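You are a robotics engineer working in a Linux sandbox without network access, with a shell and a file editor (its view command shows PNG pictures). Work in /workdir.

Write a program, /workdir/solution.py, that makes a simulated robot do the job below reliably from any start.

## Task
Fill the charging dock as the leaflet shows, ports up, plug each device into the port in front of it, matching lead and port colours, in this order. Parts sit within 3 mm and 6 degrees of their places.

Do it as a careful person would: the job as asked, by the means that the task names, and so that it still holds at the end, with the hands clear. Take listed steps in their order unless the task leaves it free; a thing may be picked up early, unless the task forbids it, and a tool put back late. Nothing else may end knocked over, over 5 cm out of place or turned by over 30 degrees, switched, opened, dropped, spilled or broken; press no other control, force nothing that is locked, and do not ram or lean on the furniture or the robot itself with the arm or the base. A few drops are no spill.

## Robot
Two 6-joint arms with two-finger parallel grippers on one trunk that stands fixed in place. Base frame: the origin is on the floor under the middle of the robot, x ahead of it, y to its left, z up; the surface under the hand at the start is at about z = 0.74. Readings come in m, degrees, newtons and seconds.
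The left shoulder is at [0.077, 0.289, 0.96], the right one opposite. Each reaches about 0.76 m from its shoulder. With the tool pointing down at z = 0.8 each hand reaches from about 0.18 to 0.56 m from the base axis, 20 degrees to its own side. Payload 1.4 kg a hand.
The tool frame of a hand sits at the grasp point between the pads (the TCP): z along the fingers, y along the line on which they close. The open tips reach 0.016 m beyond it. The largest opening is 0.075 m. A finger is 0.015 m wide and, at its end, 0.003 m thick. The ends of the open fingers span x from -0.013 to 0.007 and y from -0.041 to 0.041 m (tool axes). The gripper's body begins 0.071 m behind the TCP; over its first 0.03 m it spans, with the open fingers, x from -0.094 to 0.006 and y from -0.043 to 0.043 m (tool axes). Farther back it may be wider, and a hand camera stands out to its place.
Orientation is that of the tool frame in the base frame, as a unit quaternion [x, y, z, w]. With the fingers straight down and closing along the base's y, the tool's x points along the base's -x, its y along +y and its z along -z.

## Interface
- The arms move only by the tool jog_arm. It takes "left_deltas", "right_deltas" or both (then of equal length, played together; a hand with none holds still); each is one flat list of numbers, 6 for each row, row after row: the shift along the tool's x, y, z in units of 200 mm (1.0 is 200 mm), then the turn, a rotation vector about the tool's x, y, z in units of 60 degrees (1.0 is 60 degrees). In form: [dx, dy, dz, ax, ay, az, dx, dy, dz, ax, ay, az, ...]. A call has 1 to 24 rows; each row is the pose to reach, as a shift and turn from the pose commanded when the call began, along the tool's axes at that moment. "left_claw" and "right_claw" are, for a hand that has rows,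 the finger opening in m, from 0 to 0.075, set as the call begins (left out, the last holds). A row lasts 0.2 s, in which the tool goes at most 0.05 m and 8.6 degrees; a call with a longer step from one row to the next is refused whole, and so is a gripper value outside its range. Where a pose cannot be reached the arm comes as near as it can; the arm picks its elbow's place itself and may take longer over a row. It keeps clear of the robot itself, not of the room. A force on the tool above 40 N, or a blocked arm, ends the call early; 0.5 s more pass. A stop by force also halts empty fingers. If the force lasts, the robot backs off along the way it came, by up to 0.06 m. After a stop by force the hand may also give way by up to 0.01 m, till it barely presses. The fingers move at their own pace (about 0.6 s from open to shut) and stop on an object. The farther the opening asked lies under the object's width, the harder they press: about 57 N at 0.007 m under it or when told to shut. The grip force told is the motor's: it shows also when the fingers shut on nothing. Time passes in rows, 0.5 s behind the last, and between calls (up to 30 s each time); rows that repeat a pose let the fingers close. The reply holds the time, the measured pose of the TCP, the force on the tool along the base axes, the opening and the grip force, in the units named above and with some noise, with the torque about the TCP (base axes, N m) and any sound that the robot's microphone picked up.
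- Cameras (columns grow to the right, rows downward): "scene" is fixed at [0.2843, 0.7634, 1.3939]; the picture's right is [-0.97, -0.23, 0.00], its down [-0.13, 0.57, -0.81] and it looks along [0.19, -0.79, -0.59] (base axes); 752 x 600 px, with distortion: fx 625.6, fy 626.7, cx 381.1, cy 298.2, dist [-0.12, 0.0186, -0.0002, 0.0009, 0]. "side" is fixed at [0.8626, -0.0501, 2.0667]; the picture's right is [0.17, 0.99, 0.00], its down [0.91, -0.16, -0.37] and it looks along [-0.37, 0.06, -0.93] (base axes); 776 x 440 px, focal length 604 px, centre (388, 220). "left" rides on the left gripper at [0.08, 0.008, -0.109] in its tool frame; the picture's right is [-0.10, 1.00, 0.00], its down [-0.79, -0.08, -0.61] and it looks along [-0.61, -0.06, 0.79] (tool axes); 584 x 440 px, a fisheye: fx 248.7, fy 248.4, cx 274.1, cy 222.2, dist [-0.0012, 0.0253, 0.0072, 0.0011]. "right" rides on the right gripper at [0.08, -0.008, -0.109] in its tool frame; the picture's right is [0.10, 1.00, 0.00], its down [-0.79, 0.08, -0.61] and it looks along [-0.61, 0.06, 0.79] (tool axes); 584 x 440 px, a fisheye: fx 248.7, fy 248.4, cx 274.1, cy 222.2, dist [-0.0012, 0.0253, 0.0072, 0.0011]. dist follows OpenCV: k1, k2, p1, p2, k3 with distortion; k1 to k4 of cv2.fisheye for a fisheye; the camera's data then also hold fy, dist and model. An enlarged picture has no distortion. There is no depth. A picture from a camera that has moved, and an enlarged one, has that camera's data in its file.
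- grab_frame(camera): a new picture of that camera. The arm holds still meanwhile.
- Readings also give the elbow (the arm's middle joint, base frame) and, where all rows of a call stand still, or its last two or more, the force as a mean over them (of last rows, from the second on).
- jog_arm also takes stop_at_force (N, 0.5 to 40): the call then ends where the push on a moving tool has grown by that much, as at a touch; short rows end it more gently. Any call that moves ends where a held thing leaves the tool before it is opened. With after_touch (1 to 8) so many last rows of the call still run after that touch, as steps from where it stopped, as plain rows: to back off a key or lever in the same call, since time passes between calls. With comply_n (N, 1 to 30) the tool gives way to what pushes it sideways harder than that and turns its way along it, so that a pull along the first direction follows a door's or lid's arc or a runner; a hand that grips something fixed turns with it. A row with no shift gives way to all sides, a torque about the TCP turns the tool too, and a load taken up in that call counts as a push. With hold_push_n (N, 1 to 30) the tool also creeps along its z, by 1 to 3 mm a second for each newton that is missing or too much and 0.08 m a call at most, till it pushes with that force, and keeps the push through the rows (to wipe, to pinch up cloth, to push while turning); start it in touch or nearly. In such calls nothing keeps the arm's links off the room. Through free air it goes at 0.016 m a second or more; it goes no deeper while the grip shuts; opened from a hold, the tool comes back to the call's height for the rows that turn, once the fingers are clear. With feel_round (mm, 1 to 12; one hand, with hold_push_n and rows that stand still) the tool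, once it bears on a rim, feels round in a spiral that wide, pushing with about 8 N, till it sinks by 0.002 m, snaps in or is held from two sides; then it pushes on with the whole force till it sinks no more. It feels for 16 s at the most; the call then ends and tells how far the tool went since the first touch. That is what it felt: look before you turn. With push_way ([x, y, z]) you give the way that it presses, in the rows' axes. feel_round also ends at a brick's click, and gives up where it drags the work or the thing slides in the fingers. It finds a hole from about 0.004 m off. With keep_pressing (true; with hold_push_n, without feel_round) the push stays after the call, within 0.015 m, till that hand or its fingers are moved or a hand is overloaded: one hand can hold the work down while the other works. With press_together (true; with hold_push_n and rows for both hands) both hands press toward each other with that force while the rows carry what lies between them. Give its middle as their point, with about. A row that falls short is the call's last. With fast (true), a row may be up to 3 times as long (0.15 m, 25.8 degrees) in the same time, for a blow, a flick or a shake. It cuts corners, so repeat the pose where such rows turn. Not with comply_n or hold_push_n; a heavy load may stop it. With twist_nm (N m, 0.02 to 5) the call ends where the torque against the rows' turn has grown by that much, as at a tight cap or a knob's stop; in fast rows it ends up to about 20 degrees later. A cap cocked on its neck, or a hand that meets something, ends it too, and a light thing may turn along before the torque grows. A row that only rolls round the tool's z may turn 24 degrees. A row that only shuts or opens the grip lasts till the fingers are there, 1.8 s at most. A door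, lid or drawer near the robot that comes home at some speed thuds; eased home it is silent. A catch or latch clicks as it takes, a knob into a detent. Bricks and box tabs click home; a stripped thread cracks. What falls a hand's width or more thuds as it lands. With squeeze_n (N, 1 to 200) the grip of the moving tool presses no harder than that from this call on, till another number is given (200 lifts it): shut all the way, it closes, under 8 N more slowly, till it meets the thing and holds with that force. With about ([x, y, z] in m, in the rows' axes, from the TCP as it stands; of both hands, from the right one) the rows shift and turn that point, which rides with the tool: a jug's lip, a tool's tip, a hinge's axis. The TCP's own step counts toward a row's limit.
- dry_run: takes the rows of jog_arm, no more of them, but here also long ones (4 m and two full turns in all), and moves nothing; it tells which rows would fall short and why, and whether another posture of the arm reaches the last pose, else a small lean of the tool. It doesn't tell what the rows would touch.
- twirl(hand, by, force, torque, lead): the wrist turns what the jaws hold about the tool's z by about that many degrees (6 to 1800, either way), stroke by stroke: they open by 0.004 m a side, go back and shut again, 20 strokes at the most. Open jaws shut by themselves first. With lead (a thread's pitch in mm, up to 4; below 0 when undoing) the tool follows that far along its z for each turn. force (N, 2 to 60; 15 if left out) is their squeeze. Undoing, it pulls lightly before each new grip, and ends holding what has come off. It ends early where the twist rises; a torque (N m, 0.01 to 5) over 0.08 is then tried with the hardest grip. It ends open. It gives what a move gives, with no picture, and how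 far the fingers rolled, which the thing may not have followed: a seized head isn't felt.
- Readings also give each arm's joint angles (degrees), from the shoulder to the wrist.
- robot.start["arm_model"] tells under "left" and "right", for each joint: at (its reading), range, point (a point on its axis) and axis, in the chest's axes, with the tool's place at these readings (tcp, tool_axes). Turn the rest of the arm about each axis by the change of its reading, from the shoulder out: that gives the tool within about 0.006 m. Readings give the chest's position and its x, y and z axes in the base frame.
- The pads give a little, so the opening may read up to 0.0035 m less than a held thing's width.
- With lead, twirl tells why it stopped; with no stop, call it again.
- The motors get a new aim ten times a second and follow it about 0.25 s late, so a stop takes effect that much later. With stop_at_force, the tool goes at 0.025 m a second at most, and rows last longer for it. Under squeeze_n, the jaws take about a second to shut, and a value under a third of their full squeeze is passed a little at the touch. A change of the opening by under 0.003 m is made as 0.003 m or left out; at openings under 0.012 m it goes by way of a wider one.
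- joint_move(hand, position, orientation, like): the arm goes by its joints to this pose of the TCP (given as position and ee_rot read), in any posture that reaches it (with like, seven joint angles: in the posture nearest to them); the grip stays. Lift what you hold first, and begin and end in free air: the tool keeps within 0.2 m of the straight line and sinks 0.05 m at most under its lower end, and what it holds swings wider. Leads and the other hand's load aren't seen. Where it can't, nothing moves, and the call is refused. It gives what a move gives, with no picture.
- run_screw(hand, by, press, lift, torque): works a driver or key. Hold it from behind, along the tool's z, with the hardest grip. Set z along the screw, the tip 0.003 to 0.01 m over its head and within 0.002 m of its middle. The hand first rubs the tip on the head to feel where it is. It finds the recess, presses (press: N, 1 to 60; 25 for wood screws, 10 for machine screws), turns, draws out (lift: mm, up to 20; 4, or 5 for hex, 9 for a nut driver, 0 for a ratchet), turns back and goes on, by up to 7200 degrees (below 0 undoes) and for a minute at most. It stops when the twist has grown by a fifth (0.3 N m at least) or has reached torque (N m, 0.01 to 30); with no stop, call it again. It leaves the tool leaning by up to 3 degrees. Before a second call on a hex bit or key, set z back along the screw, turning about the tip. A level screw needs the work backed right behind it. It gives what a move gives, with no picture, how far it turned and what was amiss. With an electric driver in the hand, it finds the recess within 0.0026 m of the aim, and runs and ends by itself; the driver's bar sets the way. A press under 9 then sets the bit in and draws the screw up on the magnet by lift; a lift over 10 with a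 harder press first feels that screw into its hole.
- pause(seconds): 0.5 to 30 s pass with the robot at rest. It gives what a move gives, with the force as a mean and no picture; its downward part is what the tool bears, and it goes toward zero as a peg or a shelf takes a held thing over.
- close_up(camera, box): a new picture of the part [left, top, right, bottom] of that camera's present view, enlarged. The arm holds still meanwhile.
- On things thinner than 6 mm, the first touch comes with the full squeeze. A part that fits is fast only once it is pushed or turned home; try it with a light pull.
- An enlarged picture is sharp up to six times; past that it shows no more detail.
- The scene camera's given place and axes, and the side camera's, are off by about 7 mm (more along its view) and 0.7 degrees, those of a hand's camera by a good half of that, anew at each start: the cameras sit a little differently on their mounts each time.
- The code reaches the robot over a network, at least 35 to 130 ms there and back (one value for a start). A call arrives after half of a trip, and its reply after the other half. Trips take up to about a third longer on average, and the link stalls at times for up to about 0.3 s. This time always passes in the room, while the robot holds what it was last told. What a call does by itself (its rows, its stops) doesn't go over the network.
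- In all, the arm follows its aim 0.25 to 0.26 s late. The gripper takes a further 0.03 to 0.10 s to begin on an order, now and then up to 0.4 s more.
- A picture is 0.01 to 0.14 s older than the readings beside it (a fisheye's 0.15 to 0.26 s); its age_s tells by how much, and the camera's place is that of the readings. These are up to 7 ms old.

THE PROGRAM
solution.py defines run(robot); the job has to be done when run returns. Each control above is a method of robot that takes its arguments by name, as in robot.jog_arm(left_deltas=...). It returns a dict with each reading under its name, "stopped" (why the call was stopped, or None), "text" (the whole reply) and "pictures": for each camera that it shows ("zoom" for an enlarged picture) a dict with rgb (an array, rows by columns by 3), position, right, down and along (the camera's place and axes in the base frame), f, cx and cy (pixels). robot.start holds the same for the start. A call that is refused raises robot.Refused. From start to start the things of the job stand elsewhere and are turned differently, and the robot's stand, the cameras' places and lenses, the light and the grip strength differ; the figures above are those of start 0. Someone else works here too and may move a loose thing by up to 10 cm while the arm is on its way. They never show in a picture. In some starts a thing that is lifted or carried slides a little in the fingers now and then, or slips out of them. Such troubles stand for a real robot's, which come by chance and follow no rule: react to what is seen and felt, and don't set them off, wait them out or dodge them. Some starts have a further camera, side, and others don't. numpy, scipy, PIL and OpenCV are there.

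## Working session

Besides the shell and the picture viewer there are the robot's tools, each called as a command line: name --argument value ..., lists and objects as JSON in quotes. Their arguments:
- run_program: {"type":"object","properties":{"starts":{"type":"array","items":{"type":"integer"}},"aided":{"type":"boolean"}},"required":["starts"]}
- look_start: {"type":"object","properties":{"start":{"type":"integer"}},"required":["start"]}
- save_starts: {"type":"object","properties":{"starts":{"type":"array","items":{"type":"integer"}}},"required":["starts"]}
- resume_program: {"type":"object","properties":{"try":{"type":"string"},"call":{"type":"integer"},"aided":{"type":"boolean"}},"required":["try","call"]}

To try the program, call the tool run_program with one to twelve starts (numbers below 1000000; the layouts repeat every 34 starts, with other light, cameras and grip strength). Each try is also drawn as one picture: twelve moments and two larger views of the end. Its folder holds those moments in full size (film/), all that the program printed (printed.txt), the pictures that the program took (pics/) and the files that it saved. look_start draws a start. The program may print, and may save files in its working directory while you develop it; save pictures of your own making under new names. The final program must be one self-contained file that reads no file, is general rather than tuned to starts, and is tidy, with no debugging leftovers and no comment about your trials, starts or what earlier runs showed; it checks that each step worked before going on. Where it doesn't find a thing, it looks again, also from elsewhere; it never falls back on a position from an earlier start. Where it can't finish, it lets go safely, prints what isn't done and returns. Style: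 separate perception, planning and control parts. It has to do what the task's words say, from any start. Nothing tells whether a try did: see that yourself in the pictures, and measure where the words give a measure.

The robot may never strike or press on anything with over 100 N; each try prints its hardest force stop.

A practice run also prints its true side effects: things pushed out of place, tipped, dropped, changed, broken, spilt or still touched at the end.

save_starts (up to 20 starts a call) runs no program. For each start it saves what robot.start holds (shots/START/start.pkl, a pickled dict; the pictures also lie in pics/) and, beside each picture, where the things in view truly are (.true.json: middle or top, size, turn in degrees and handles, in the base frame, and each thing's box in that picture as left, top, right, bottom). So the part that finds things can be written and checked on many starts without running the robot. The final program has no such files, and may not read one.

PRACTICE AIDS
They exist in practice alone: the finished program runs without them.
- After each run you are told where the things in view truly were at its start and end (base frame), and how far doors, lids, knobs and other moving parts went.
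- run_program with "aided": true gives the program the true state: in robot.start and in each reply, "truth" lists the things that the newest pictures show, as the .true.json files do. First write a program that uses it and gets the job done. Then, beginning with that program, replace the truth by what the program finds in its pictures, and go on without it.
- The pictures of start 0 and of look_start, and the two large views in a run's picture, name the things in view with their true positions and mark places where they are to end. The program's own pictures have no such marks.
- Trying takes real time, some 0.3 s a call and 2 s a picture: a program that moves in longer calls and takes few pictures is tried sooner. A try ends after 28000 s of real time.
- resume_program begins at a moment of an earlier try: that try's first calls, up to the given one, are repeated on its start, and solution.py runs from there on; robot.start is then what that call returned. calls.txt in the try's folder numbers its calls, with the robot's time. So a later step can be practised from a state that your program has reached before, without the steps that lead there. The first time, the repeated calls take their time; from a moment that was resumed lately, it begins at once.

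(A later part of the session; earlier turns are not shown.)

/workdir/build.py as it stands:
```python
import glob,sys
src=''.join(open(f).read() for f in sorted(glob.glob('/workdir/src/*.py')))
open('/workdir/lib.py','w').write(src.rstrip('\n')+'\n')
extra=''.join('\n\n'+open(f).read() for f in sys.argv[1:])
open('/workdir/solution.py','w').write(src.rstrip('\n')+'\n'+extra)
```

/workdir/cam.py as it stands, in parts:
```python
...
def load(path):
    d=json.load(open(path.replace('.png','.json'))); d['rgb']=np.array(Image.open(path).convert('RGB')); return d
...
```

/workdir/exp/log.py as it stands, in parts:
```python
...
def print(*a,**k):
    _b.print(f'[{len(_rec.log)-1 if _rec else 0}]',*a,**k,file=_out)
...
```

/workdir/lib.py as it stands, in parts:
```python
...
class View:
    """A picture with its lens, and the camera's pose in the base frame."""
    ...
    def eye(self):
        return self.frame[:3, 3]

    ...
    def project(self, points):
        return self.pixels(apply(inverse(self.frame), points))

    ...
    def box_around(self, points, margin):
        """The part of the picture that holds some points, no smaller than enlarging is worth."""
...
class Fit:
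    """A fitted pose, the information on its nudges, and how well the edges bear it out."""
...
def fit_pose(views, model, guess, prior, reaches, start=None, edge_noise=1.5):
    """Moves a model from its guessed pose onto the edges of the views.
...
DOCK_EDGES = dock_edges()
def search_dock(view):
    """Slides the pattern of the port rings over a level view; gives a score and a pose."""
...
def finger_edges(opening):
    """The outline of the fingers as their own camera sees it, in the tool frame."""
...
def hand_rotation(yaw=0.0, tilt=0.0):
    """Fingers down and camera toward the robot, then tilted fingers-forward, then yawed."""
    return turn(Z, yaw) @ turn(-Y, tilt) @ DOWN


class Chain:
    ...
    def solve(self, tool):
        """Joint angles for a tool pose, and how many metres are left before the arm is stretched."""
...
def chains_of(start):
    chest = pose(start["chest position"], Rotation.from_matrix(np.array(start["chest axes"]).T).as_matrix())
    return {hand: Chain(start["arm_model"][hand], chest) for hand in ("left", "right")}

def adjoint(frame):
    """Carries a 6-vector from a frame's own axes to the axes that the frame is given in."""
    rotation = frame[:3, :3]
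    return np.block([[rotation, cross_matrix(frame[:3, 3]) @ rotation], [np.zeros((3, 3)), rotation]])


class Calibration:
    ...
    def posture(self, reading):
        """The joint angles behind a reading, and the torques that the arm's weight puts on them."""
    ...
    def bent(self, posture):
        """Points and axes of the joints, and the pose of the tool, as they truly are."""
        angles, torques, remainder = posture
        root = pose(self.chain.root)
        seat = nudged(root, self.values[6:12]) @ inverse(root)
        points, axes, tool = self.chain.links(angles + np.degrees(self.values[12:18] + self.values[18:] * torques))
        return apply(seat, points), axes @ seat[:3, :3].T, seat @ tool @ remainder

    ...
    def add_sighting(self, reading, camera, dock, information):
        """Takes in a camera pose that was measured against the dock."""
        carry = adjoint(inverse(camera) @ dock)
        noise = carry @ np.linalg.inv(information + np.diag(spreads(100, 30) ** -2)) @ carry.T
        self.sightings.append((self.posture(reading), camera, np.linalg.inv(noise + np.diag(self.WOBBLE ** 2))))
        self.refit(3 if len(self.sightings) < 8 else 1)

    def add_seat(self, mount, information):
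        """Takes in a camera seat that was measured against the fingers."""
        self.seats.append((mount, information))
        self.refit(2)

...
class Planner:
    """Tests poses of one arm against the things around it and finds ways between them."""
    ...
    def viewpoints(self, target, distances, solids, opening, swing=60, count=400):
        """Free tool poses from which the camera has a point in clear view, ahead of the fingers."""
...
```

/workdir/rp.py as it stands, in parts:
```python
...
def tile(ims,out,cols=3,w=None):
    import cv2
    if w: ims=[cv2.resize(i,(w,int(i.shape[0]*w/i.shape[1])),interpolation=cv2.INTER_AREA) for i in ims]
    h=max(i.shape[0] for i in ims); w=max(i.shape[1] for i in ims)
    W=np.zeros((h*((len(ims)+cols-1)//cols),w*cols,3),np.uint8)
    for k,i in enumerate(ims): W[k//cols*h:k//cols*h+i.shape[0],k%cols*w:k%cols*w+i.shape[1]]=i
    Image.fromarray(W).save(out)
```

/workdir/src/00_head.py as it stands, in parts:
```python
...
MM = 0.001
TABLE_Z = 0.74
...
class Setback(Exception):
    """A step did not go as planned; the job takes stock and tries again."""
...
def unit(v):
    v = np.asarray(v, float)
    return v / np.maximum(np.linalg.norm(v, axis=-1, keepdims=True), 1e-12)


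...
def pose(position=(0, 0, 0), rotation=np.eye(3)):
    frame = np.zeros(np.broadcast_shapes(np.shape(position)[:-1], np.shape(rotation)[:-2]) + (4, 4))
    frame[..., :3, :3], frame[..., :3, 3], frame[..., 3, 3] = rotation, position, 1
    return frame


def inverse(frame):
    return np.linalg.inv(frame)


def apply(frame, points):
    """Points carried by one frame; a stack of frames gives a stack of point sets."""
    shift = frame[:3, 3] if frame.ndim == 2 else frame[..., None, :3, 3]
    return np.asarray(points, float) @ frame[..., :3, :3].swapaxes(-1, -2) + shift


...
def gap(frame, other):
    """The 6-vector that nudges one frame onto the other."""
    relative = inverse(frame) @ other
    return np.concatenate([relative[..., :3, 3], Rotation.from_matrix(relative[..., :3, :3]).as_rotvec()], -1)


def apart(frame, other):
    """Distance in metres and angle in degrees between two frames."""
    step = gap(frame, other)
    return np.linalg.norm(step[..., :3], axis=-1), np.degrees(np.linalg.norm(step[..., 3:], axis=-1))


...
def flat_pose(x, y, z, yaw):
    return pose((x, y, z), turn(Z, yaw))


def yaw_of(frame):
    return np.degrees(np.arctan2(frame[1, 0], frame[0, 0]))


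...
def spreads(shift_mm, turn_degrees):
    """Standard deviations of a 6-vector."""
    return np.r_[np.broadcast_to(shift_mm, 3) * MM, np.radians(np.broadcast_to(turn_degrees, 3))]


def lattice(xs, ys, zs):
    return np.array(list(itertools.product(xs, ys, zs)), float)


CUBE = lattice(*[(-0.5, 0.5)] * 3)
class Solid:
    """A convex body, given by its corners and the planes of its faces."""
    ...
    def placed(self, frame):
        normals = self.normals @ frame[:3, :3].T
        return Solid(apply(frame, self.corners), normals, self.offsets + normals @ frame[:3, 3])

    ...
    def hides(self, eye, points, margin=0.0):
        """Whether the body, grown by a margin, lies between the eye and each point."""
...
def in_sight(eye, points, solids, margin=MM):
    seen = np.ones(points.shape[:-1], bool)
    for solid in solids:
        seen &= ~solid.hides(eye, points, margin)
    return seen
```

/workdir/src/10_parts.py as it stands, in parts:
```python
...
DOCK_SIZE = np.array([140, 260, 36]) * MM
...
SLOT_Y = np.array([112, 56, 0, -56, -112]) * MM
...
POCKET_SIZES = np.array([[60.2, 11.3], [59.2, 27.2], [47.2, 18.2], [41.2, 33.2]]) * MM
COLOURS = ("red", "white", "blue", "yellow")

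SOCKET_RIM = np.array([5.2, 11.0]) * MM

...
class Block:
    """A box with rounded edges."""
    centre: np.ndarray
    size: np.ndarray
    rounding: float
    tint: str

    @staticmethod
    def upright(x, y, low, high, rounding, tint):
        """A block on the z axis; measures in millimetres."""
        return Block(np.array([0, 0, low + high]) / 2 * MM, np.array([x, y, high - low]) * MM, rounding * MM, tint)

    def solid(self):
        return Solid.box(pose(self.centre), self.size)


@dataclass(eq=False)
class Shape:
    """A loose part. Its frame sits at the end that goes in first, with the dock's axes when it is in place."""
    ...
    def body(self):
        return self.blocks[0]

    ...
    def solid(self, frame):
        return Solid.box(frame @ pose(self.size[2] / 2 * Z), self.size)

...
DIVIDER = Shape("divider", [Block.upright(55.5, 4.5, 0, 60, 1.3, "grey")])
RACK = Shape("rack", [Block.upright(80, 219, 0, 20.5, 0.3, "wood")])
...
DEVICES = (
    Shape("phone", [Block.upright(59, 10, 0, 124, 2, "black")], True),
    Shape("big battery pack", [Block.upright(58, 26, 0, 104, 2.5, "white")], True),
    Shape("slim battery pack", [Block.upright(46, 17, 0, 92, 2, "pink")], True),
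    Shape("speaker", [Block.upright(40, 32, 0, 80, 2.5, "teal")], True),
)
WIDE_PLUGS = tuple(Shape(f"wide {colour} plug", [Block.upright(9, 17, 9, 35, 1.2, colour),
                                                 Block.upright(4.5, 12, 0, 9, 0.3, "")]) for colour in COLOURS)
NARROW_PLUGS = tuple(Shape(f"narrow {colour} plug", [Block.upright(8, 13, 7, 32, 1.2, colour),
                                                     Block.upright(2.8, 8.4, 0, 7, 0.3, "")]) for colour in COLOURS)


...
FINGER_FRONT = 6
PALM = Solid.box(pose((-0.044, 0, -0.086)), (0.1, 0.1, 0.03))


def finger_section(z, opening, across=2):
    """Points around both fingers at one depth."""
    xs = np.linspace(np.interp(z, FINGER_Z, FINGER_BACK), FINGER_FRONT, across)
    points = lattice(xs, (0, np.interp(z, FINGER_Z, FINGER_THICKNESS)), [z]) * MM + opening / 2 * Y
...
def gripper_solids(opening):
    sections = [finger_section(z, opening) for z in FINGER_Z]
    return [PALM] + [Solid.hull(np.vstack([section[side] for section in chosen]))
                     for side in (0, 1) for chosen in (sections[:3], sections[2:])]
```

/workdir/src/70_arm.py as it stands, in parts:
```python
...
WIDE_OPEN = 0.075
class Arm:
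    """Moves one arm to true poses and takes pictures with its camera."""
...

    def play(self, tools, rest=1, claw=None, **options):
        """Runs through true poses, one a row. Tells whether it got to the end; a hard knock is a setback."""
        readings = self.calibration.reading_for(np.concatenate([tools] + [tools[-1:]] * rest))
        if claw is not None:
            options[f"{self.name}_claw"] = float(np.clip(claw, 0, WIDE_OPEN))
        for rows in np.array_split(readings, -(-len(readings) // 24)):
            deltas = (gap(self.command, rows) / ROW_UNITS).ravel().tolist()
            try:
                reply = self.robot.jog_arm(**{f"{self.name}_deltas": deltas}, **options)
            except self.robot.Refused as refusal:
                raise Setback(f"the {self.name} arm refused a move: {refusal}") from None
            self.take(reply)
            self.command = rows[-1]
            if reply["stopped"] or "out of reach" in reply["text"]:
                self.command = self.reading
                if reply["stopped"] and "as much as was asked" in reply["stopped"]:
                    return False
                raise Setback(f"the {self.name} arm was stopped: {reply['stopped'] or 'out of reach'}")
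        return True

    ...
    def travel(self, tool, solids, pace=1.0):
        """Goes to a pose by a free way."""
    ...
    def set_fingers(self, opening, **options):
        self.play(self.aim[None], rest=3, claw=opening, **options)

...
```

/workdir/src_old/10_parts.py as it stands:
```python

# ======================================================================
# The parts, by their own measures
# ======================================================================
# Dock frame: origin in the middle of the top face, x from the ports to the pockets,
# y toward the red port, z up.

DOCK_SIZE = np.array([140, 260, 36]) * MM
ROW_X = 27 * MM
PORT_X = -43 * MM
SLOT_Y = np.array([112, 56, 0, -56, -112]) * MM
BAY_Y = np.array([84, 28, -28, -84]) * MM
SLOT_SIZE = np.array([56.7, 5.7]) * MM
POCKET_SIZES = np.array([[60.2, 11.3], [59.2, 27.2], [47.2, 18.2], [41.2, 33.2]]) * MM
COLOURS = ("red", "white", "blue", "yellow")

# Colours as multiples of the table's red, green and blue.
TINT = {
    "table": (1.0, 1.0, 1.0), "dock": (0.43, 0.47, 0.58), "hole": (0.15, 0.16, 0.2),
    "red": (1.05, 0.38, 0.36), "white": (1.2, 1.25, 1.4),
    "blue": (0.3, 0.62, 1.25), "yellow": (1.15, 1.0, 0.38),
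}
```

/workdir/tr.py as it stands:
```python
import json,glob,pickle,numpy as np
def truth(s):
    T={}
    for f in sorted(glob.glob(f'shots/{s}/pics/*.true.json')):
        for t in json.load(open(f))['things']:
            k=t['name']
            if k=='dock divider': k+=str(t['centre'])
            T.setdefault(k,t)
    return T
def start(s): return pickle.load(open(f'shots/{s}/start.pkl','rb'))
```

```bash
cd /workdir && ls runs pics | head -80; python3 -c "
from tr import *
import numpy as np
P=np.array([start(s)['pictures']['scene']['position'] for s in range(34)]); print(P.min(0),P.max(0))
P=np.array([start(s)['pictures']['side']['position'] for s in range(34)]); print(P.min(0),P.max(0))
from PIL import Image
import json
ims=[]
for nm in ('big battery pack','pocket speaker','slim battery pack','small phone'):
  rows=[]
  for s in range(34):
    for t in json.load(open(f'shots/{s}/pics/000_scene.true.json'))['things']:
        if t['name']==nm and 'box' in t: rows.append((t['yaw'],s,t['box']))
  rows.sort(); print(nm,[int(r[0]) for r in rows])
  pick=[min(rows,key=lambda r:abs(r[0]-y)) for y in (-120,-90,-60,60,90,120)]
  for y,s,b in pick:
    cx,cy=(b[0]+b[2])//2,(b[1]+b[3])//2
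    im=Image.open(f'shots/{s}/pics/000_scene.png').crop((cx-50,cy-50,cx+50,cy+50)).resize((200,200),Image.LANCZOS)
    from PIL import ImageDraw
    ImageDraw.Draw(im).text((2,2),f'{s} yaw {y}',fill=(255,0,0)); ims.append(np.array(im.convert('RGB')))
from rp import tile
tile(ims,'pics/faces.png',6)
"
```

```text
pics:
a.png
leaf.png
m0.png
m1.png
m2.png
m3.png
m4.png
s0.png
s1.png
s2.png

runs:
003_start23
004_start7
005_start7
006_start0
006_start1
006_start21
006_start4
007_start0
007_start16
007_start2
007_start25
007_start33
007_start9
008_start11
008_start29
008_start32
[-0.0545 -0.9409  1.0383] [0.8875 1.0526 1.7883]
[-0.0806 -0.9208  1.1465] [0.8626 0.8514 2.2023]
big battery pack [-175, -174, -174, -171, -164, -164, -149, -141, -135, -121, -112, -109, -90, -64, -44, -30, -21, 8, 16, 31, 42, 57, 84, 87, 104, 106, 106, 123, 151, 153, 154, 157, 173, 179]
pocket speaker [-177, -173, -170, -155, -138, -125, -117, -116, -112, -106, -100, -100, -85, -84, -70, -57, -28, -28, -13, -13, -4, 17, 21, 21, 46, 51, 74, 75, 93, 102, 164, 170]
slim battery pack [-166, -139, -137, -131, -127, -125, -121, -106, -106, -95, -93, -87, -21, -11, 11, 11, 12, 21, 25, 70, 72, 81, 86, 93, 102, 102, 105, 112, 127, 135, 157, 163, 165, 171]
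small phone [-118, -117, -114, -112, -110, -110, -102, -102, -101, -100, -98, -98, -97, -97, -95, -94, -94, -93, -91, -91, -90, -89, -88, -88, -85, -85, -85, -84, -84, -82, -80, -77, -74, -63]
```

View /workdir/pics/faces.png

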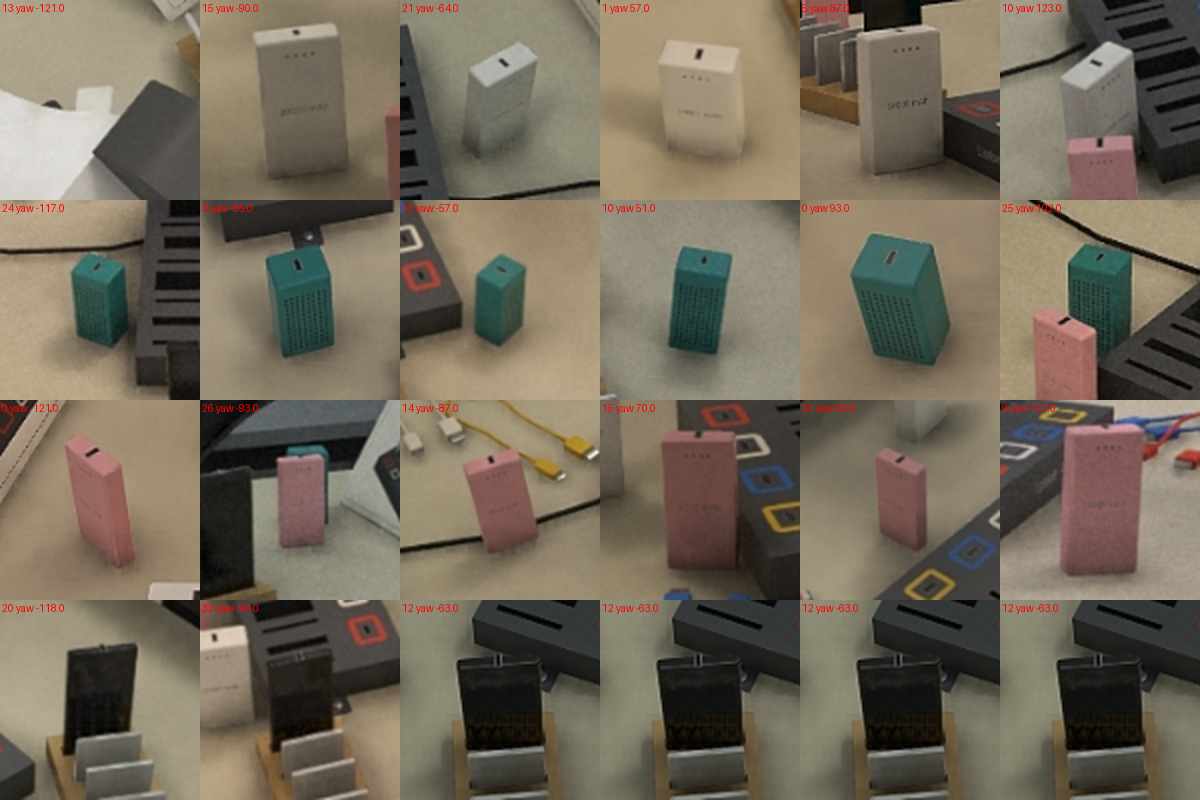

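```bash
cd /workdir && python3 - <<'EOF'
import re
p='src/10_parts.py'; s=open(p).read()
s=s.replace('''WIDE_PLUGS = tuple(Shape(f"wide {colour} plug", [Block.upright(9, 17, 9, 35, 1.2, colour),
                                                 Block.upright(4.5, 12, 0, 9, 0.3, "")]) for colour in COLOURS)
NARROW_PLUGS = tuple(Shape(f"narrow {colour} plug", [Block.upright(8, 13, 7, 32, 1.2, colour),
                                                     Block.upright(2.8, 8.4, 0, 7, 0.3, "")]) for colour in COLOURS)
''','''WIDE_PLUGS = tuple(Shape(f"wide {colour} plug", [Block.upright(9, 16.8, 8.7, 34.4, 1.6, colour),
                                                 Block.upright(4.5, 12, 0, 8.7, 0.4, "")]) for colour in COLOURS)
NARROW_PLUGS = tuple(Shape(f"narrow {colour} plug", [Block.upright(7.5, 12.9, 6.5, 32.2, 1.3, colour),
                                                     Block.upright(2.7, 8.4, 0, 6.5, 0.4, "")]) for colour in COLOURS)
''')
s=s.replace('''COLOURS = ("red", "white", "blue", "yellow")

''','''POCKET_DEPTH = 22 * MM
COLOURS = ("red", "white", "blue", "yellow")
''')
open(p,'w').write(s)
p='src/00_head.py'; s=open(p).read()
s=s.replace('''    @staticmethod
    def hull(corners):''','''    @staticmethod
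    def rod(start, end, width):
        along = unit(end - start)
        across = unit(np.cross(along, np.eye(3)[np.abs(along).argmin()]))
        frame = pose((start + end) / 2, np.c_[across, np.cross(along, across), along])
        return Solid.box(frame, (width, width, np.linalg.norm(end - start) + width))

    @staticmethod
    def hull(corners):''')
open(p,'w').write(s)
p='src/70_arm.py'; s=open(p).read()
s=s.replace('''    def play(self, tools''','''    def solids(self):
        """The arm as it stands, for telling what it hides."""
        joints = self.calibration.bent(self.calibration.posture(self.reading))[0]
        bones = [joints[0], *joints[1:4], (self.tool @ self.chain.crossing)[:3]]
        rods = [Solid.rod(start, end, 0.1) for start, end in zip(bones, bones[1:])]
        return rods + [solid.placed(self.tool) for solid in [*gripper_solids(self.opening), *WRIST_SOLIDS]]

    def play(self, tools''')
open(p,'w').write(s)
p='src/10_parts.py'; s=open(p).read()
s=s.replace('''PALM = Solid.box(pose((-0.044, 0, -0.086)), (0.1, 0.1, 0.03))
''','''PALM = Solid.box(pose((-0.044, 0, -0.086)), (0.1, 0.1, 0.03))
WRIST_SOLIDS = [Solid.box(pose((-0.044, 0, -0.16)), (0.075, 0.075, 0.13)),
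                Solid.box(pose((0.05, 0, -0.118)), (0.11, 0.04, 0.035))]
ROBOT_STAND = [Solid.box(pose((0.05, y, 0.87)), (0.11, 0.11, 0.26)) for y in (-0.3, 0.3)]
ROBOT_STAND.append(Solid.box(pose((-0.02, 0, 0.8)), (0.37, 0.9, 0.2)))
''')
open(p,'w').write(s)
EOF
cat > exp/log.py <<'EOF'
import pickle as _pk, builtins as _b, io as _io, traceback as _tb, time as _tm
class _Rec:
    def __init__(s, robot):
        s._r=robot; s.start=robot.start; s.Refused=robot.Refused; s.log=[('start',{},s._strip(robot.start))]
    def _strip(s,r):
        d={k:v for k,v in r.items() if k!='pictures'}
        d['pictures']={k:{a:b for a,b in v.items() if a!='rgb'} for k,v in r.get('pictures',{}).items()}
        return d
    def __getattr__(s,name):
        if name.startswith('_'): raise AttributeError(name)
        f=getattr(s._r,name)
        def call(**kw):
            try: r=f(**kw)
            except s.Refused as e:
                s.log.append((name,kw,{'refused':str(e)})); raise
            s.log.append((name,kw,s._strip(r))); return r
        return call
_run=run
_out=_io.StringIO()
_rec=None
def print(*a,**k):
    _b.print(f'[{len(_rec.log)-1 if _rec else 0}]',*a,**k,file=_out)
NOTES=[]
_VIEWS={}
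_vinit=View.__init__
def _vi(self,picture,table=None):
    _vinit(self,picture,table); self.call=len(_rec.log)-1
    if self.call:
        for k,v in _VIEWS.items():
            if not isinstance(v,tuple) and k<self.call-60: _VIEWS[k]=_vpack(v)
        _VIEWS[self.call]=self
def _vpack(v): return (v.frame,v.table,[(s.corners,s.normals,s.offsets) for s in v.blockers])
View.__init__=_vi
U=np.r_[[1000]*3,[57.3]*3]
def run(robot):
    global _rec
    np.set_printoptions(linewidth=200,suppress=True,precision=2)
    _rec=_Rec(robot); t0=_tm.time()
    try: _run(_rec)
    except Exception:
        _tb.print_exc(file=_out)
    finally:
        print('real',int(_tm.time()-t0),'cpu',int(_tm.process_time()))
        _pk.dump((_rec.log,NOTES,{k:v if isinstance(v,tuple) else _vpack(v) for k,v in _VIEWS.items()}),open('log.pkl','wb'))
        open('out.txt','w').write(_out.getvalue())
        _b.print(_out.getvalue()[-250:])
EOF
cat > src/40_scene.py <<'EOF'

# ======================================================================
# Perception: what is known of the table
# ======================================================================

UNEXPLORED = Solid.box(pose((0.5, 0, 0.81)), (0.64, 1.2, 0.15))


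@dataclass(eq=False)
class Part:
    """A loose thing. It has no frame while its place is unknown."""
    shape: Shape
    frame: np.ndarray = None
    done: bool = False

    @property
    def middle(self):
        return apply(self.frame, self.shape.body.centre)


class Scene:
    """The dock and the parts, in a base frame that is pinned to the dock."""

    def __init__(self):
        self.dock = None
        self.rack = Part(RACK)
        self.dividers = [Part(DIVIDER) for _ in SLOT_Y]
        self.devices = [Part(shape) for shape in DEVICES]
        self.wide_plugs = [Part(shape) for shape in WIDE_PLUGS]
        self.narrow_plugs = [Part(shape) for shape in NARROW_PLUGS]

    @property
    def parts(self):
        return [self.rack, *self.dividers, *self.devices, *self.wide_plugs, *self.narrow_plugs]

    def solids(self, *without):
        """Everything of known place, but for some parts."""
        solids = [part.shape.solid(part.frame) for part in self.parts if part.frame is not None and part not in without]
        if self.dock is not None:
            solids.append(Solid.box(self.dock @ pose(-DOCK_SIZE[2] / 2 * Z), DOCK_SIZE))
        return solids + ROBOT_STAND

    def obstacles(self, *without):
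        """What an arm has to keep clear of: while a tall part is missing, that is the whole table."""
        missing = any(part.frame is None for part in self.devices if part not in without)
        return self.solids(*without) + [UNEXPLORED] * missing
EOF
cat > src/72_eyes.py <<'EOF'

# ======================================================================
# Control: looking
# ======================================================================

FINE_REACHES = (4 * MM, 3 * MM, 2 * MM, 1.2 * MM, 0.8 * MM)
DOCK_PATTERN = lattice((-0.06, 0.05), (-0.11, 0.11), [0])


class FixedCamera:
    """A camera of the room."""

    def __init__(self, robot, name, arms):
        self.robot, self.name, self.arms = robot, name, arms
        self.lens = View(robot.start["pictures"][name])
        self.error = np.eye(4)

    def posed(self, picture):
        view = View(picture, self.lens.table)
        view.frame = self.error @ view.told
        view.blockers = self.ready().blockers
        return view

    def ready(self):
        """The camera as it is now, for telling what it would see."""
        self.lens.frame = self.error @ self.lens.told
        self.lens.blockers = [solid for arm in self.arms for solid in arm.solids()]
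        return self.lens

    def glance(self):
        return self.posed(self.robot.grab_frame(camera=self.name)["pictures"][self.name])

    def look(self, points, margin=6):
        box = self.ready().box_around(points, margin)
        return self.posed(self.robot.close_up(camera=self.name, box=box)["pictures"]["zoom"])

    def register(self, dock):
        """Corrects the camera's pose by the dock."""
        view = self.look(apply(dock, DOCK_PATTERN), 25)
        model = DOCK_EDGES.placed(inverse(view.frame) @ dock)
        seen = search_dock(view)[1]
        start = view.frame if seen is None else seen @ inverse(dock) @ view.frame
        fit = fit_pose([view], lambda *_: model, view.frame, spreads([8, 8, 12], 1.0), (7 * MM, *FINE_REACHES), start)
        print("register", self.name, fit.support, gap(view.frame, fit.frame) * U)
        if fit.support > 0.35:
            self.error = view.frame @ inverse(fit.frame) @ self.error


class Eyes:
    """Brings cameras to bear on things, and keeps them calibrated."""

    def __init__(self, robot, arms, scene):
        self.arms, self.scene = arms, scene
        self.fixed = [FixedCamera(robot, name, arms) for name in ("scene", "side") if name in robot.start["pictures"]]

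    def park(self, arm):
        rest = pose((0.24, arm.chain.side * 0.52, 0.99), hand_rotation(arm.chain.side * 30, 10))
        if apart(arm.tool, rest)[0] > 0.04:
            arm.travel(rest, self.scene.obstacles())

    def call(self, arm):
        """Clears the table for one arm."""
        for other in self.arms:
            if other is not arm:
                self.park(other)

    def dock_in(self, view):
        """The dock's fit in a view, without any guess."""
        score, frame = search_dock(view)
        if score < 0.9:
            return Fit(frame, np.zeros((6, 6)), 0.0, 0)
        return fit_pose([view], lambda *_: DOCK_EDGES, frame, spreads([15, 15, 1], [0.3, 0.3, 4]), (6 * MM, *FINE_REACHES[:3]))

    def find_dock(self):
        def views():
            yield from (camera.glance() for camera in self.fixed)
            for arm, y in itertools.product(self.arms[::-1], (-0.1, 0.1, -0.3)):
                yield from self.tour(arm, np.array([0.5, y, TABLE_Z]), (0.34, 0.42), 1, arm.glance)

        for view in views():
            fit = self.dock_in(view)
            print("dock", fit.support)
            if fit.support > 0.5:
                self.scene.dock = flat_pose(*fit.frame[:2, 3], TABLE_Z + DOCK_SIZE[2], yaw_of(fit.frame))
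                return
        raise Setback("the dock is nowhere to be seen")

    def tour(self, arm, target, distances, count, shoot, swing=60, subject=()):
        """Takes pictures of a point from postures that differ as much as they can."""
        obstacles = self.scene.obstacles()
        tools = arm.planner.viewpoints(target, distances, obstacles, arm.opening, swing, 1200)
        eyes = (tools @ arm.calibration.mount)[:, :3, 3]
        tools = tools[in_sight(target, eyes, self.scene.solids(*subject), -MM)]
        if not len(tools):
            return
        self.call(arm)
        angles = arm.chain.solve(tools)[0]
        effort = lambda: np.linalg.norm((angles - arm.chain.solve(arm.tool)[0]) * Planner.EFFORT, axis=-1)
        chosen = [effort().argmin()]
        while len(chosen) < min(count, len(tools)):
            chosen.append(np.linalg.norm(angles[:, None] - angles[chosen], axis=-1).min(1).argmax())
        while chosen:
            nearest = chosen.pop(effort()[chosen].argmin())
            arm.travel(tools[nearest], obstacles)
            yield shoot()

    def seat_camera(self, arm):
        """Measures how the camera sits on the hand, by the fingers."""
        for opening in (0.02, WIDE_OPEN):
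            arm.set_fingers(opening)
            view = arm.look(apply(arm.tool, lattice([0.007], np.array([-1, 1]) * (opening / 2 + 0.012), (0.02, -0.035))))
            view.frame, view.blockers = np.eye(4), []
            fit = fit_pose([view], lambda *_: finger_edges(arm.opening), inverse(arm.calibration.mount),
                           spreads(5, 0.6), (8 * MM, 6 * MM, *FINE_REACHES))
            if fit.support > 0.6:
                carry = adjoint(inverse(fit.frame))
                arm.calibration.add_seat(inverse(fit.frame), carry.T @ fit.information @ carry)

    def sight_dock(self, arm):
        """Learns where the hand truly is from one picture of the dock."""
        dock = self.scene.dock
        view = arm.look(apply(dock, DOCK_PATTERN), 15)
        start = search_dock(view)[1] if len(arm.calibration.sightings) < 4 else dock
        fit = fit_pose([view], lambda *_: DOCK_EDGES, dock, spreads(30, 8), (6 * MM, *FINE_REACHES), start)
        print("sight", round(fit.support, 2), gap(dock, fit.frame) * U)
        if fit.support > 0.5:
            arm.calibration.add_sighting(arm.reading, dock @ inverse(fit.frame) @ view.frame, dock, fit.information)

    def calibrate(self, arm):
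        self.seat_camera(arm)
        target = self.scene.dock[:3, 3] + 0.02 * Z + 0.04 * arm.chain.side * Y
        for count in (8, 4, 4):
            list(self.tour(arm, target, (0.22, 0.34), count, lambda: self.sight_dock(arm), 85))
            if len(arm.calibration.sightings) >= 6:
                return
        raise Setback(f"the {arm.name} hand's camera does not make out the dock")
EOF
cat > exp/e4.py <<'EOF'
def run(robot):
    C=chains_of(robot.start); A=[Arm(robot,h,C[h]) for h in C]; S=Scene(); E=Eyes(robot,A,S)
    for a in A: E.park(a)
    E.find_dock(); NOTES.append(('dock',S.dock))
    for c in E.fixed:
        c.register(S.dock); c.glance(); NOTES.append(('fixed',c.name,len(_rec.log)-1))
        for y in (-.3,0,.3):
            try: c.look(np.array([.46,y,.77])+CUBE*(.55,.4,.1),0); NOTES.append(('fixedzoom',c.name,len(_rec.log)-1))
            except Setback: pass
    for a in A:
        E.calibrate(a)
        for p in ((.33,a.chain.side*.3),(.55,a.chain.side*.3),(.33,a.chain.side*0.0),(.6,a.chain.side*0.05)):
            p=np.array([*p,.78])
            def shoot():
                a.glance(); NOTES.append(('glance',a.name,len(_rec.log)-1))
                a.look(p+CUBE*(.26,.3,.06),0); NOTES.append(('zoom',a.name,len(_rec.log)-1))
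            list(E.tour(a,p,(.28,.4),2,shoot))
EOF
python3 build.py exp/e4.py exp/log.py && python3 -c "import solution"
```

```text
(no output)
```

run_program --starts '[3,5,10,13,26,14]' --aided true

```text
start 3: the program ran to its end; ended at 131 s after 103 calls; force stops 0; side effects: none; picture: runs/009_start3/film.png
truly, at the start (base frame, m): dock divider middle [0.42, 0.309, 0.775], turned -117.0 degrees; dock divider middle [0.403, 0.277, 0.775], turned -117.0 degrees; dock divider middle [0.386, 0.245, 0.775], turned -117.0 degrees; dock divider middle [0.37, 0.213, 0.775], turned -117.0 degrees; dock divider middle [0.353, 0.181, 0.775], turned -117.0 degrees; small phone middle [0.337, 0.149, 0.807], turned -117.0 degrees; big battery pack middle [0.37, -0.038, 0.792], turned -174.0 degrees; slim battery pack middle [0.572, -0.081, 0.786], turned -11.0 degrees; pocket speaker middle [0.502, 0.188, 0.78], turned -85.0 degrees; short red lead middle [0.236, -0.288, 0.742]; wide red plug middle [0.273, -0.194, 0.744], turned -33.0 degrees; narrow red plug middle [0.304, -0.215, 0.744], turned -33.0 degrees; short white lead middle [0.584, -0.283, 0.742]; wide white plug middle [0.555, -0.187, 0.744], turned -25.0 degrees; narrow white plug middle [0.589, -0.204, 0.744], turned -25.0 degrees; short blue lead middle [0.443, -0.35, 0.742]
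truly, at the end (base frame, m): dock divider middle [0.42, 0.309, 0.775], turned -117.0 degrees; dock divider middle [0.403, 0.277, 0.775], turned -117.0 degrees; dock divider middle [0.386, 0.245, 0.775], turned -117.0 degrees; dock divider middle [0.37, 0.213, 0.775], turned -117.0 degrees; dock divider middle [0.353, 0.181, 0.775], turned -117.0 degrees; small phone middle [0.337, 0.149, 0.807], turned -117.0 degrees; big battery pack middle [0.37, -0.038, 0.792], turned -174.0 degrees; slim battery pack middle [0.572, -0.081, 0.786], turned -11.0 degrees; pocket speaker middle [0.502, 0.188, 0.78], turned -85.0 degrees; short red lead middle [0.236, -0.288, 0.742]; wide red plug middle [0.273, -0.194, 0.744], turned -33.0 degrees; narrow red plug middle [0.304, -0.215, 0.744], turned -33.0 degrees; short white lead middle [0.584, -0.283, 0.742]; wide white plug middle [0.555, -0.187, 0.744], turned -25.0 degrees; narrow white plug middle [0.589, -0.204, 0.744], turned -25.0 degrees; short blue lead middle [0.443, -0.35, 0.742]
 0.31 -0.07]
[73] sight 0.99 [-0.63  1.31  0.22  0.15 -0.1   0.08]
[75] sight 0.96 [-0.39  0.35  0.51  0.08 -0.04 -0.03]
[77] sight 0.84 [-0.5  -0.3  -0.4  -0.04  0.11 -0.04]
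[79] sight 0.65 [ 0.52 -0.1  -0.15 -0.01 -0.01 -0.12]
[103] real 139 cpu 6

start 5: the program ran to its end; ended at 126 s after 104 calls; force stops 0; side effects: none; picture: runs/009_start5/film.png
truly, at the start (base frame, m): dock divider middle [0.437, 0.194, 0.775], turned -77.0 degrees; dock divider middle [0.445, 0.159, 0.775], turned -77.0 degrees; dock divider middle [0.453, 0.124, 0.775], turned -77.0 degrees; dock divider middle [0.461, 0.089, 0.775], turned -77.0 degrees; dock divider middle [0.469, 0.054, 0.775], turned -77.0 degrees; small phone middle [0.477, 0.019, 0.807], turned -77.0 degrees; big battery pack middle [0.416, -0.106, 0.792], turned 87.0 degrees; slim battery pack middle [0.534, 0.279, 0.786], turned 81.0 degrees; pocket speaker middle [0.624, -0.057, 0.78], turned -84.0 degrees; short red lead middle [0.396, -0.502, 0.742]; wide red plug middle [0.406, -0.401, 0.744], turned -17.0 degrees; narrow red plug middle [0.442, -0.413, 0.744], turned -17.0 degrees; short white lead middle [0.687, -0.535, 0.742]; wide white plug middle [0.674, -0.434, 0.744], turned -3.0 degrees; narrow white plug middle [0.712, -0.438, 0.744], turned -4.0 degrees; short blue lead middle [0.462, -0.398, 0.744]
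truly, at the end (base frame, m): dock divider middle [0.437, 0.194, 0.775], turned -77.0 degrees; dock divider middle [0.445, 0.159, 0.775], turned -77.0 degrees; dock divider middle [0.453, 0.124, 0.775], turned -77.0 degrees; dock divider middle [0.461, 0.089, 0.775], turned -77.0 degrees; dock divider middle [0.469, 0.054, 0.775], turned -77.0 degrees; small phone middle [0.477, 0.019, 0.807], turned -77.0 degrees; big battery pack middle [0.416, -0.106, 0.792], turned 87.0 degrees; slim battery pack middle [0.534, 0.279, 0.786], turned 81.0 degrees; pocket speaker middle [0.624, -0.057, 0.78], turned -84.0 degrees; short red lead middle [0.396, -0.502, 0.742]; wide red plug middle [0.406, -0.401, 0.744], turned -17.0 degrees; narrow red plug middle [0.442, -0.413, 0.744], turned -17.0 degrees; short white lead middle [0.687, -0.535, 0.742]; wide white plug middle [0.674, -0.434, 0.744], turned -3.0 degrees; narrow white plug middle [0.712, -0.438, 0.744], turned -4.0 degrees; short blue lead middle [0.462, -0.398, 0.744]
  0.12 -0.07]
[73] sight 0.96 [-0.16 -0.    0.51  0.15 -0.08 -0.04]
[75] sight 0.98 [-1.48  0.29 -0.16  0.04  0.1  -0.02]
[78] sight 0.77 [-0.75  0.78  0.02 -0.02  0.13  0.1 ]
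[80] sight 0.9 [-0.7  -0.84 -1.67 -0.11  0.15  0.03]
[104] real 136 cpu 6

start 10: the program ran to its end; ended at 134 s after 108 calls; force stops 0; side effects: none; picture: runs/009_start10/film.png
truly, at the start (base frame, m): dock divider middle [0.511, 0.38, 0.775], turned -98.0 degrees; dock divider middle [0.506, 0.345, 0.775], turned -98.0 degrees; dock divider middle [0.5, 0.309, 0.775], turned -98.0 degrees; dock divider middle [0.495, 0.273, 0.775], turned -98.0 degrees; dock divider middle [0.49, 0.238, 0.775], turned -98.0 degrees; small phone middle [0.484, 0.202, 0.807], turned -98.0 degrees; big battery pack middle [0.58, 0.096, 0.792], turned 123.0 degrees; slim battery pack middle [0.601, 0.17, 0.786], turned 72.0 degrees; pocket speaker middle [0.347, 0.188, 0.78], turned 51.0 degrees; short red lead middle [0.384, -0.28, 0.743]; wide red plug middle [0.316, -0.205, 0.744], turned 32.0 degrees; narrow red plug middle [0.349, -0.187, 0.744], turned 28.0 degrees; short white lead middle [0.691, -0.265, 0.742]; wide white plug middle [0.672, -0.165, 0.744], turned 0.0 degrees; narrow white plug middle [0.71, -0.167, 0.744], turned 0.0 degrees; short blue lead middle [0.422, -0.295, 0.743]
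truly, at the end (base frame, m): dock divider middle [0.511, 0.38, 0.775], turned -98.0 degrees; dock divider middle [0.506, 0.345, 0.775], turned -98.0 degrees; dock divider middle [0.5, 0.309, 0.775], turned -98.0 degrees; dock divider middle [0.495, 0.273, 0.775], turned -98.0 degrees; dock divider middle [0.49, 0.238, 0.775], turned -98.0 degrees; small phone middle [0.484, 0.202, 0.807], turned -98.0 degrees; big battery pack middle [0.58, 0.096, 0.792], turned 123.0 degrees; slim battery pack middle [0.601, 0.17, 0.786], turned 72.0 degrees; pocket speaker middle [0.347, 0.188, 0.78], turned 51.0 degrees; short red lead middle [0.384, -0.28, 0.743]; wide red plug middle [0.316, -0.205, 0.744], turned 32.0 degrees; narrow red plug middle [0.349, -0.187, 0.744], turned 28.0 degrees; short white lead middle [0.691, -0.265, 0.742]; wide white plug middle [0.672, -0.165, 0.744], turned 0.0 degrees; narrow white plug middle [0.71, -0.167, 0.744], turned 0.0 degrees; short blue lead middle [0.422, -0.295, 0.743]
 0.17  0.09]
[76] sight 0.92 [-0.17  0.95  0.01  0.06 -0.    0.1 ]
[78] sight 0.98 [-1.01  0.56 -0.4   0.08 -0.02  0.11]
[80] sight 0.91 [-0.77  0.59  0.4   0.02  0.05  0.05]
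[83] sight 0.95 [-0.05 -1.13  0.1   0.06  0.13 -0.08]
[108] real 139 cpu 6

start 13: the program ran to its end; ended at 137 s after 110 calls; force stops 0; side effects: none; picture: runs/009_start13/film.png
truly, at the start (base frame, m): dock divider middle [0.515, 0.268, 0.775], turned -91.0 degrees; dock divider middle [0.515, 0.232, 0.775], turned -91.0 degrees; dock divider middle [0.514, 0.197, 0.775], turned -91.0 degrees; dock divider middle [0.514, 0.161, 0.775], turned -91.0 degrees; dock divider middle [0.513, 0.125, 0.775], turned -91.0 degrees; small phone middle [0.513, 0.089, 0.807], turned -91.0 degrees; big battery pack middle [0.477, 0.364, 0.792], turned -121.0 degrees; slim battery pack middle [0.354, -0.12, 0.786], turned 102.0 degrees; pocket speaker middle [0.26, 0.069, 0.78], turned 74.0 degrees; short red lead middle [0.343, -0.421, 0.742]; wide red plug middle [0.325, -0.322, 0.744], turned 0.0 degrees; narrow red plug middle [0.363, -0.323, 0.744], turned 0.0 degrees; short white lead middle [0.719, -0.303, 0.742]; wide white plug middle [0.712, -0.202, 0.744], turned -7.0 degrees; narrow white plug middle [0.75, -0.207, 0.744], turned -7.0 degrees; short blue lead middle [0.387, -0.351, 0.742]
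truly, at the end (base frame, m): dock divider middle [0.515, 0.268, 0.775], turned -91.0 degrees; dock divider middle [0.515, 0.232, 0.775], turned -91.0 degrees; dock divider middle [0.514, 0.197, 0.775], turned -91.0 degrees; dock divider middle [0.514, 0.161, 0.775], turned -91.0 degrees; dock divider middle [0.513, 0.125, 0.775], turned -91.0 degrees; small phone middle [0.513, 0.089, 0.807], turned -91.0 degrees; big battery pack middle [0.477, 0.364, 0.792], turned -121.0 degrees; slim battery pack middle [0.354, -0.12, 0.786], turned 102.0 degrees; pocket speaker middle [0.26, 0.069, 0.78], turned 74.0 degrees; short red lead middle [0.343, -0.421, 0.742]; wide red plug middle [0.325, -0.322, 0.744], turned 0.0 degrees; narrow red plug middle [0.363, -0.323, 0.744], turned 0.0 degrees; short white lead middle [0.719, -0.303, 0.742]; wide white plug middle [0.712, -0.202, 0.744], turned -7.0 degrees; narrow white plug middle [0.75, -0.207, 0.744], turned -7.0 degrees; short blue lead middle [0.387, -0.351, 0.742]
 -0.1  -0.15]
[80] sight 0.96 [ 0.48  0.19  0.57  0.13 -0.17 -0.08]
[82] sight 0.9 [-0.51  1.11  1.55  0.18 -0.03 -0.09]
[84] sight 0.91 [-1.88 -0.96  0.17 -0.18  0.21  0.09]
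[86] sight 0.88 [ 0.27 -2.05 -1.59 -0.13  0.21 -0.3 ]
[110] real 144 cpu 7

start 26: the program ran to its end; ended at 134 s after 105 calls; force stops 0; side effects: none; picture: runs/009_start26/film.png
truly, at the start (base frame, m): dock divider middle [0.407, 0.253, 0.775], turned -74.0 degrees; dock divider middle [0.417, 0.218, 0.775], turned -74.0 degrees; dock divider middle [0.427, 0.183, 0.775], turned -74.0 degrees; dock divider middle [0.437, 0.149, 0.775], turned -74.0 degrees; dock divider middle [0.447, 0.114, 0.775], turned -74.0 degrees; small phone middle [0.457, 0.08, 0.807], turned -74.0 degrees; big battery pack middle [0.267, -0.113, 0.792], turned 31.0 degrees; slim battery pack middle [0.586, 0.238, 0.786], turned -93.0 degrees; pocket speaker middle [0.62, 0.312, 0.78], turned -100.0 degrees; short red lead middle [0.378, -0.388, 0.742]; wide red plug middle [0.35, -0.29, 0.744], turned 5.0 degrees; narrow red plug middle [0.388, -0.288, 0.744], turned 5.0 degrees; short white lead middle [0.7, -0.455, 0.742]; wide white plug middle [0.638, -0.374, 0.744], turned 27.0 degrees; narrow white plug middle [0.673, -0.359, 0.744], turned 26.0 degrees; short blue lead middle [0.554, -0.344, 0.742]
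truly, at the end (base frame, m): dock divider middle [0.407, 0.253, 0.775], turned -74.0 degrees; dock divider middle [0.417, 0.218, 0.775], turned -74.0 degrees; dock divider middle [0.427, 0.183, 0.775], turned -74.0 degrees; dock divider middle [0.437, 0.149, 0.775], turned -74.0 degrees; dock divider middle [0.447, 0.114, 0.775], turned -74.0 degrees; small phone middle [0.457, 0.08, 0.807], turned -74.0 degrees; big battery pack middle [0.267, -0.113, 0.792], turned 31.0 degrees; slim battery pack middle [0.586, 0.238, 0.786], turned -93.0 degrees; pocket speaker middle [0.62, 0.312, 0.78], turned -100.0 degrees; short red lead middle [0.378, -0.388, 0.742]; wide red plug middle [0.35, -0.29, 0.744], turned 5.0 degrees; narrow red plug middle [0.388, -0.288, 0.744], turned 5.0 degrees; short white lead middle [0.7, -0.455, 0.742]; wide white plug middle [0.638, -0.374, 0.744], turned 27.0 degrees; narrow white plug middle [0.673, -0.359, 0.744], turned 26.0 degrees; short blue lead middle [0.554, -0.344, 0.742]
  0.18 -0.18]
[73] sight 0.99 [-1.02 -0.26  0.01  0.13  0.08  0.05]
[75] sight 0.99 [ 0.2   1.98 -0.15  0.03 -0.28  0.25]
[77] sight 0.99 [ 0.7  -0.08  0.99  0.13 -0.22 -0.08]
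[79] sight 0.9 [-2.29  1.   -0.08  0.02  0.21  0.12]
[105] real 139 cpu 6

start 14: the program ran to its end; ended at 132 s after 103 calls; force stops 0; side effects: none; picture: runs/009_start14/film.png
truly, at the start (base frame, m): dock divider middle [0.44, 0.305, 0.775], turned -91.0 degrees; dock divider middle [0.44, 0.269, 0.775], turned -91.0 degrees; dock divider middle [0.439, 0.233, 0.775], turned -91.0 degrees; dock divider middle [0.439, 0.197, 0.775], turned -91.0 degrees; dock divider middle [0.438, 0.161, 0.775], turned -91.0 degrees; small phone middle [0.438, 0.125, 0.807], turned -91.0 degrees; big battery pack middle [0.606, 0.289, 0.792], turned -174.0 degrees; slim battery pack middle [0.661, -0.145, 0.786], turned -87.0 degrees; pocket speaker middle [0.291, 0.147, 0.78], turned -112.0 degrees; short red lead middle [0.369, -0.289, 0.745]; wide red plug middle [0.31, -0.208, 0.744], turned 25.0 degrees; narrow red plug middle [0.345, -0.193, 0.744], turned 25.0 degrees; short white lead middle [0.719, -0.409, 0.742]; wide white plug middle [0.683, -0.314, 0.744], turned 11.0 degrees; narrow white plug middle [0.72, -0.309, 0.744], turned 10.0 degrees; short blue lead middle [0.386, -0.39, 0.742]
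truly, at the end (base frame, m): dock divider middle [0.44, 0.305, 0.775], turned -91.0 degrees; dock divider middle [0.44, 0.269, 0.775], turned -91.0 degrees; dock divider middle [0.439, 0.233, 0.775], turned -91.0 degrees; dock divider middle [0.439, 0.197, 0.775], turned -91.0 degrees; dock divider middle [0.438, 0.161, 0.775], turned -91.0 degrees; small phone middle [0.438, 0.125, 0.807], turned -91.0 degrees; big battery pack middle [0.606, 0.289, 0.792], turned -174.0 degrees; slim battery pack middle [0.661, -0.145, 0.786], turned -87.0 degrees; pocket speaker middle [0.291, 0.147, 0.78], turned -112.0 degrees; short red lead middle [0.369, -0.289, 0.745]; wide red plug middle [0.31, -0.208, 0.744], turned 25.0 degrees; narrow red plug middle [0.345, -0.193, 0.744], turned 25.0 degrees; short white lead middle [0.719, -0.409, 0.742]; wide white plug middle [0.683, -0.314, 0.744], turned 11.0 degrees; narrow white plug middle [0.72, -0.309, 0.744], turned 10.0 degrees; short blue lead middle [0.386, -0.39, 0.742]
  0.44 -0.02]
[72] sight 0.99 [ 0.27  1.9  -0.22  0.11 -0.13  0.15]
[74] sight 0.97 [ 1.07 -0.42  0.49  0.05 -0.12 -0.13]
[76] sight 0.9 [-0.78 -0.43 -1.12 -0.06  0.24 -0.08]
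[78] sight 0.93 [ 0.42 -0.77 -0.49 -0.15  0.03 -0.23]
[103] real 139 cpu 6
```

```bash
cd /workdir && cat > rp.py <<'EOF'
import pickle,glob,json,numpy as np,cv2
from PIL import Image
import lib
np.set_printoptions(linewidth=200,suppress=True,precision=2)
U=np.r_[[1000]*3,[57.3]*3]; lib.U=U
class Run:
    def __init__(s,d):
        s.d=d=d if '/' in d else glob.glob(f'runs/{d}')[0]
        s.log,s.notes,s.views=pickle.load(open(f'{d}/log.pkl','rb'))
        fs=sorted((f for f in glob.glob(f'{d}/pics/*.png') if not f.split('/')[-1].startswith('000_')),key=lambda f:int(f.split('/')[-1].split('_')[0]))
        ks=[k for k,l in enumerate(s.log) if k and l[2].get('pictures')]
        s.files=dict(zip(ks[::-1],fs[::-1])); s.seed=int(d.split('start')[-1].split('_')[0])
    def rgb(s,i): return np.array(Image.open(s.files[i]).convert('RGB'))
    def view(s,i):
        p=dict(list(s.log[i][2]['pictures'].values())[0]); p['rgb']=s.rgb(i)
        f,t,b=s.views[i]; v=lib.View(p,t); v.frame=f; v.blockers=[lib.Solid(*x) for x in b]; v.call=i; return v
    def tagged(s,*t): return [n for n in s.notes if n[:len(t)]==t]
def draw(v,pts,col=(0,255,0),im=None,r=0,k=1):
    if im is None: im=cv2.resize(v.rgb,None,fx=k,fy=k,interpolation=cv2.INTER_CUBIC) if k!=1 else v.rgb.copy()
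    for u in (v.project(pts)+.5)*k-.5:
        if abs(u).max()<5000: cv2.circle(im,tuple(int(round(x*8)) for x in u),int(r*8)+6,col,-1,cv2.LINE_AA,3)
    return im
def label(im,t): cv2.putText(im,str(t),(4,22),0,.7,(255,255,0),2); return im
def tile(ims,out,cols=3,w=None):
    if w: ims=[cv2.resize(i,(w,int(i.shape[0]*w/i.shape[1])),interpolation=cv2.INTER_AREA) for i in ims]
    h=max(i.shape[0] for i in ims); w=max(i.shape[1] for i in ims)
    W=np.zeros((h*((len(ims)+cols-1)//cols),w*cols,3),np.uint8)
    for k,i in enumerate(ims): W[k//cols*h:k//cols*h+i.shape[0],k%cols*w:k%cols*w+i.shape[1]]=i
    Image.fromarray(W).save(out)
EOF
for s in 3 5 10 13 26 14; do grep -E "dock|register" runs/009_start$s/out.txt; grep sight runs/009_start$s/out.txt | awk '{printf "%s ", $3}'; echo; done; python3 -c "
from rp import *
r=Run('009_start10')
tile([label(r.rgb(n[2]),n[2]) for n in r.tagged('zoom')],'pics/a.png',4,400)
"
```

```text
[2] dock 0.8950777202072538
[3] register scene 0.9481865284974094 [-0.48  2.08 -5.38  0.11  0.09  0.  ]
[8] register side 0.917098445595855 [-2.81  1.75 -6.72 -0.2  -0.37  0.64]
0.94 0.94 0.63 0.8 0.92 0.98 0.91 0.73 0.95 0.92 0.92 0.73 0.99 0.96 0.84 0.65 
[3] dock 0.844559585492228
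[4] register scene 0.8911917098445595 [ -1.59  -0.22 -13.72   0.04   0.12   0.36]
[9] register side 0.9559585492227979 [-3.34 -0.99 -2.54 -0.61  0.35  0.64]
0.83 0.95 0.94 0.83 0.8 0.73 0.78 0.84 0.89 0.92 0.9 0.97 0.96 0.98 0.77 0.9 
[3] dock 0.8717616580310881
[4] register scene 0.9002590673575129 [ 5.55  5.19 -8.13  0.24 -0.26  0.43]
[9] register side 0.8963730569948186 [-5.72 -8.72  4.19  0.24 -0.33  0.55]
0.89 0.95 0.94 0.98 0.92 0.93 0.92 0.97 0.94 0.89 0.91 0.93 0.92 0.98 0.91 0.95 
[3] dock 0.8963730569948186
[4] register scene 0.8950777202072538 [-4.86 -3.34 -3.68 -0.2   0.29 -0.14]
[9] register side 0.9702072538860104 [  3.49  -7.54 -17.37  -0.21  -0.46   0.73]
0.4 0.27 0.17 0.95 0.91 0.95 0.83 0.92 0.92 0.9 0.77 0.89 0.96 0.91 0.97 0.99 0.96 0.9 0.91 0.88 
[3] dock 0.8717616580310881
[4] register scene 0.9183937823834197 [-0.49 -4.28 -3.31 -0.28  0.07  0.11]
[9] register side 0.9313471502590673 [  9.94   5.74 -15.84  -0.16  -0.11  -0.57]
0.34 0.32 0.9 0.93 0.94 0.91 0.93 0.93 0.25 0.9 0.93 0.92 0.99 0.99 0.99 0.9 
[3] dock 0.8937823834196891
[4] register scene 0.9404145077720207 [-8.92  4.84  3.54  0.27  0.46 -0.52]
[9] register side 0.8963730569948186 [-1.26 -6.05  0.41  0.06 -0.17  0.19]
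0.82 0.95 0.92 0.93 0.94 0.99 0.94 0.92 0.97 0.94 0.92 0.92 0.99 0.97 0.9 0.93 
```

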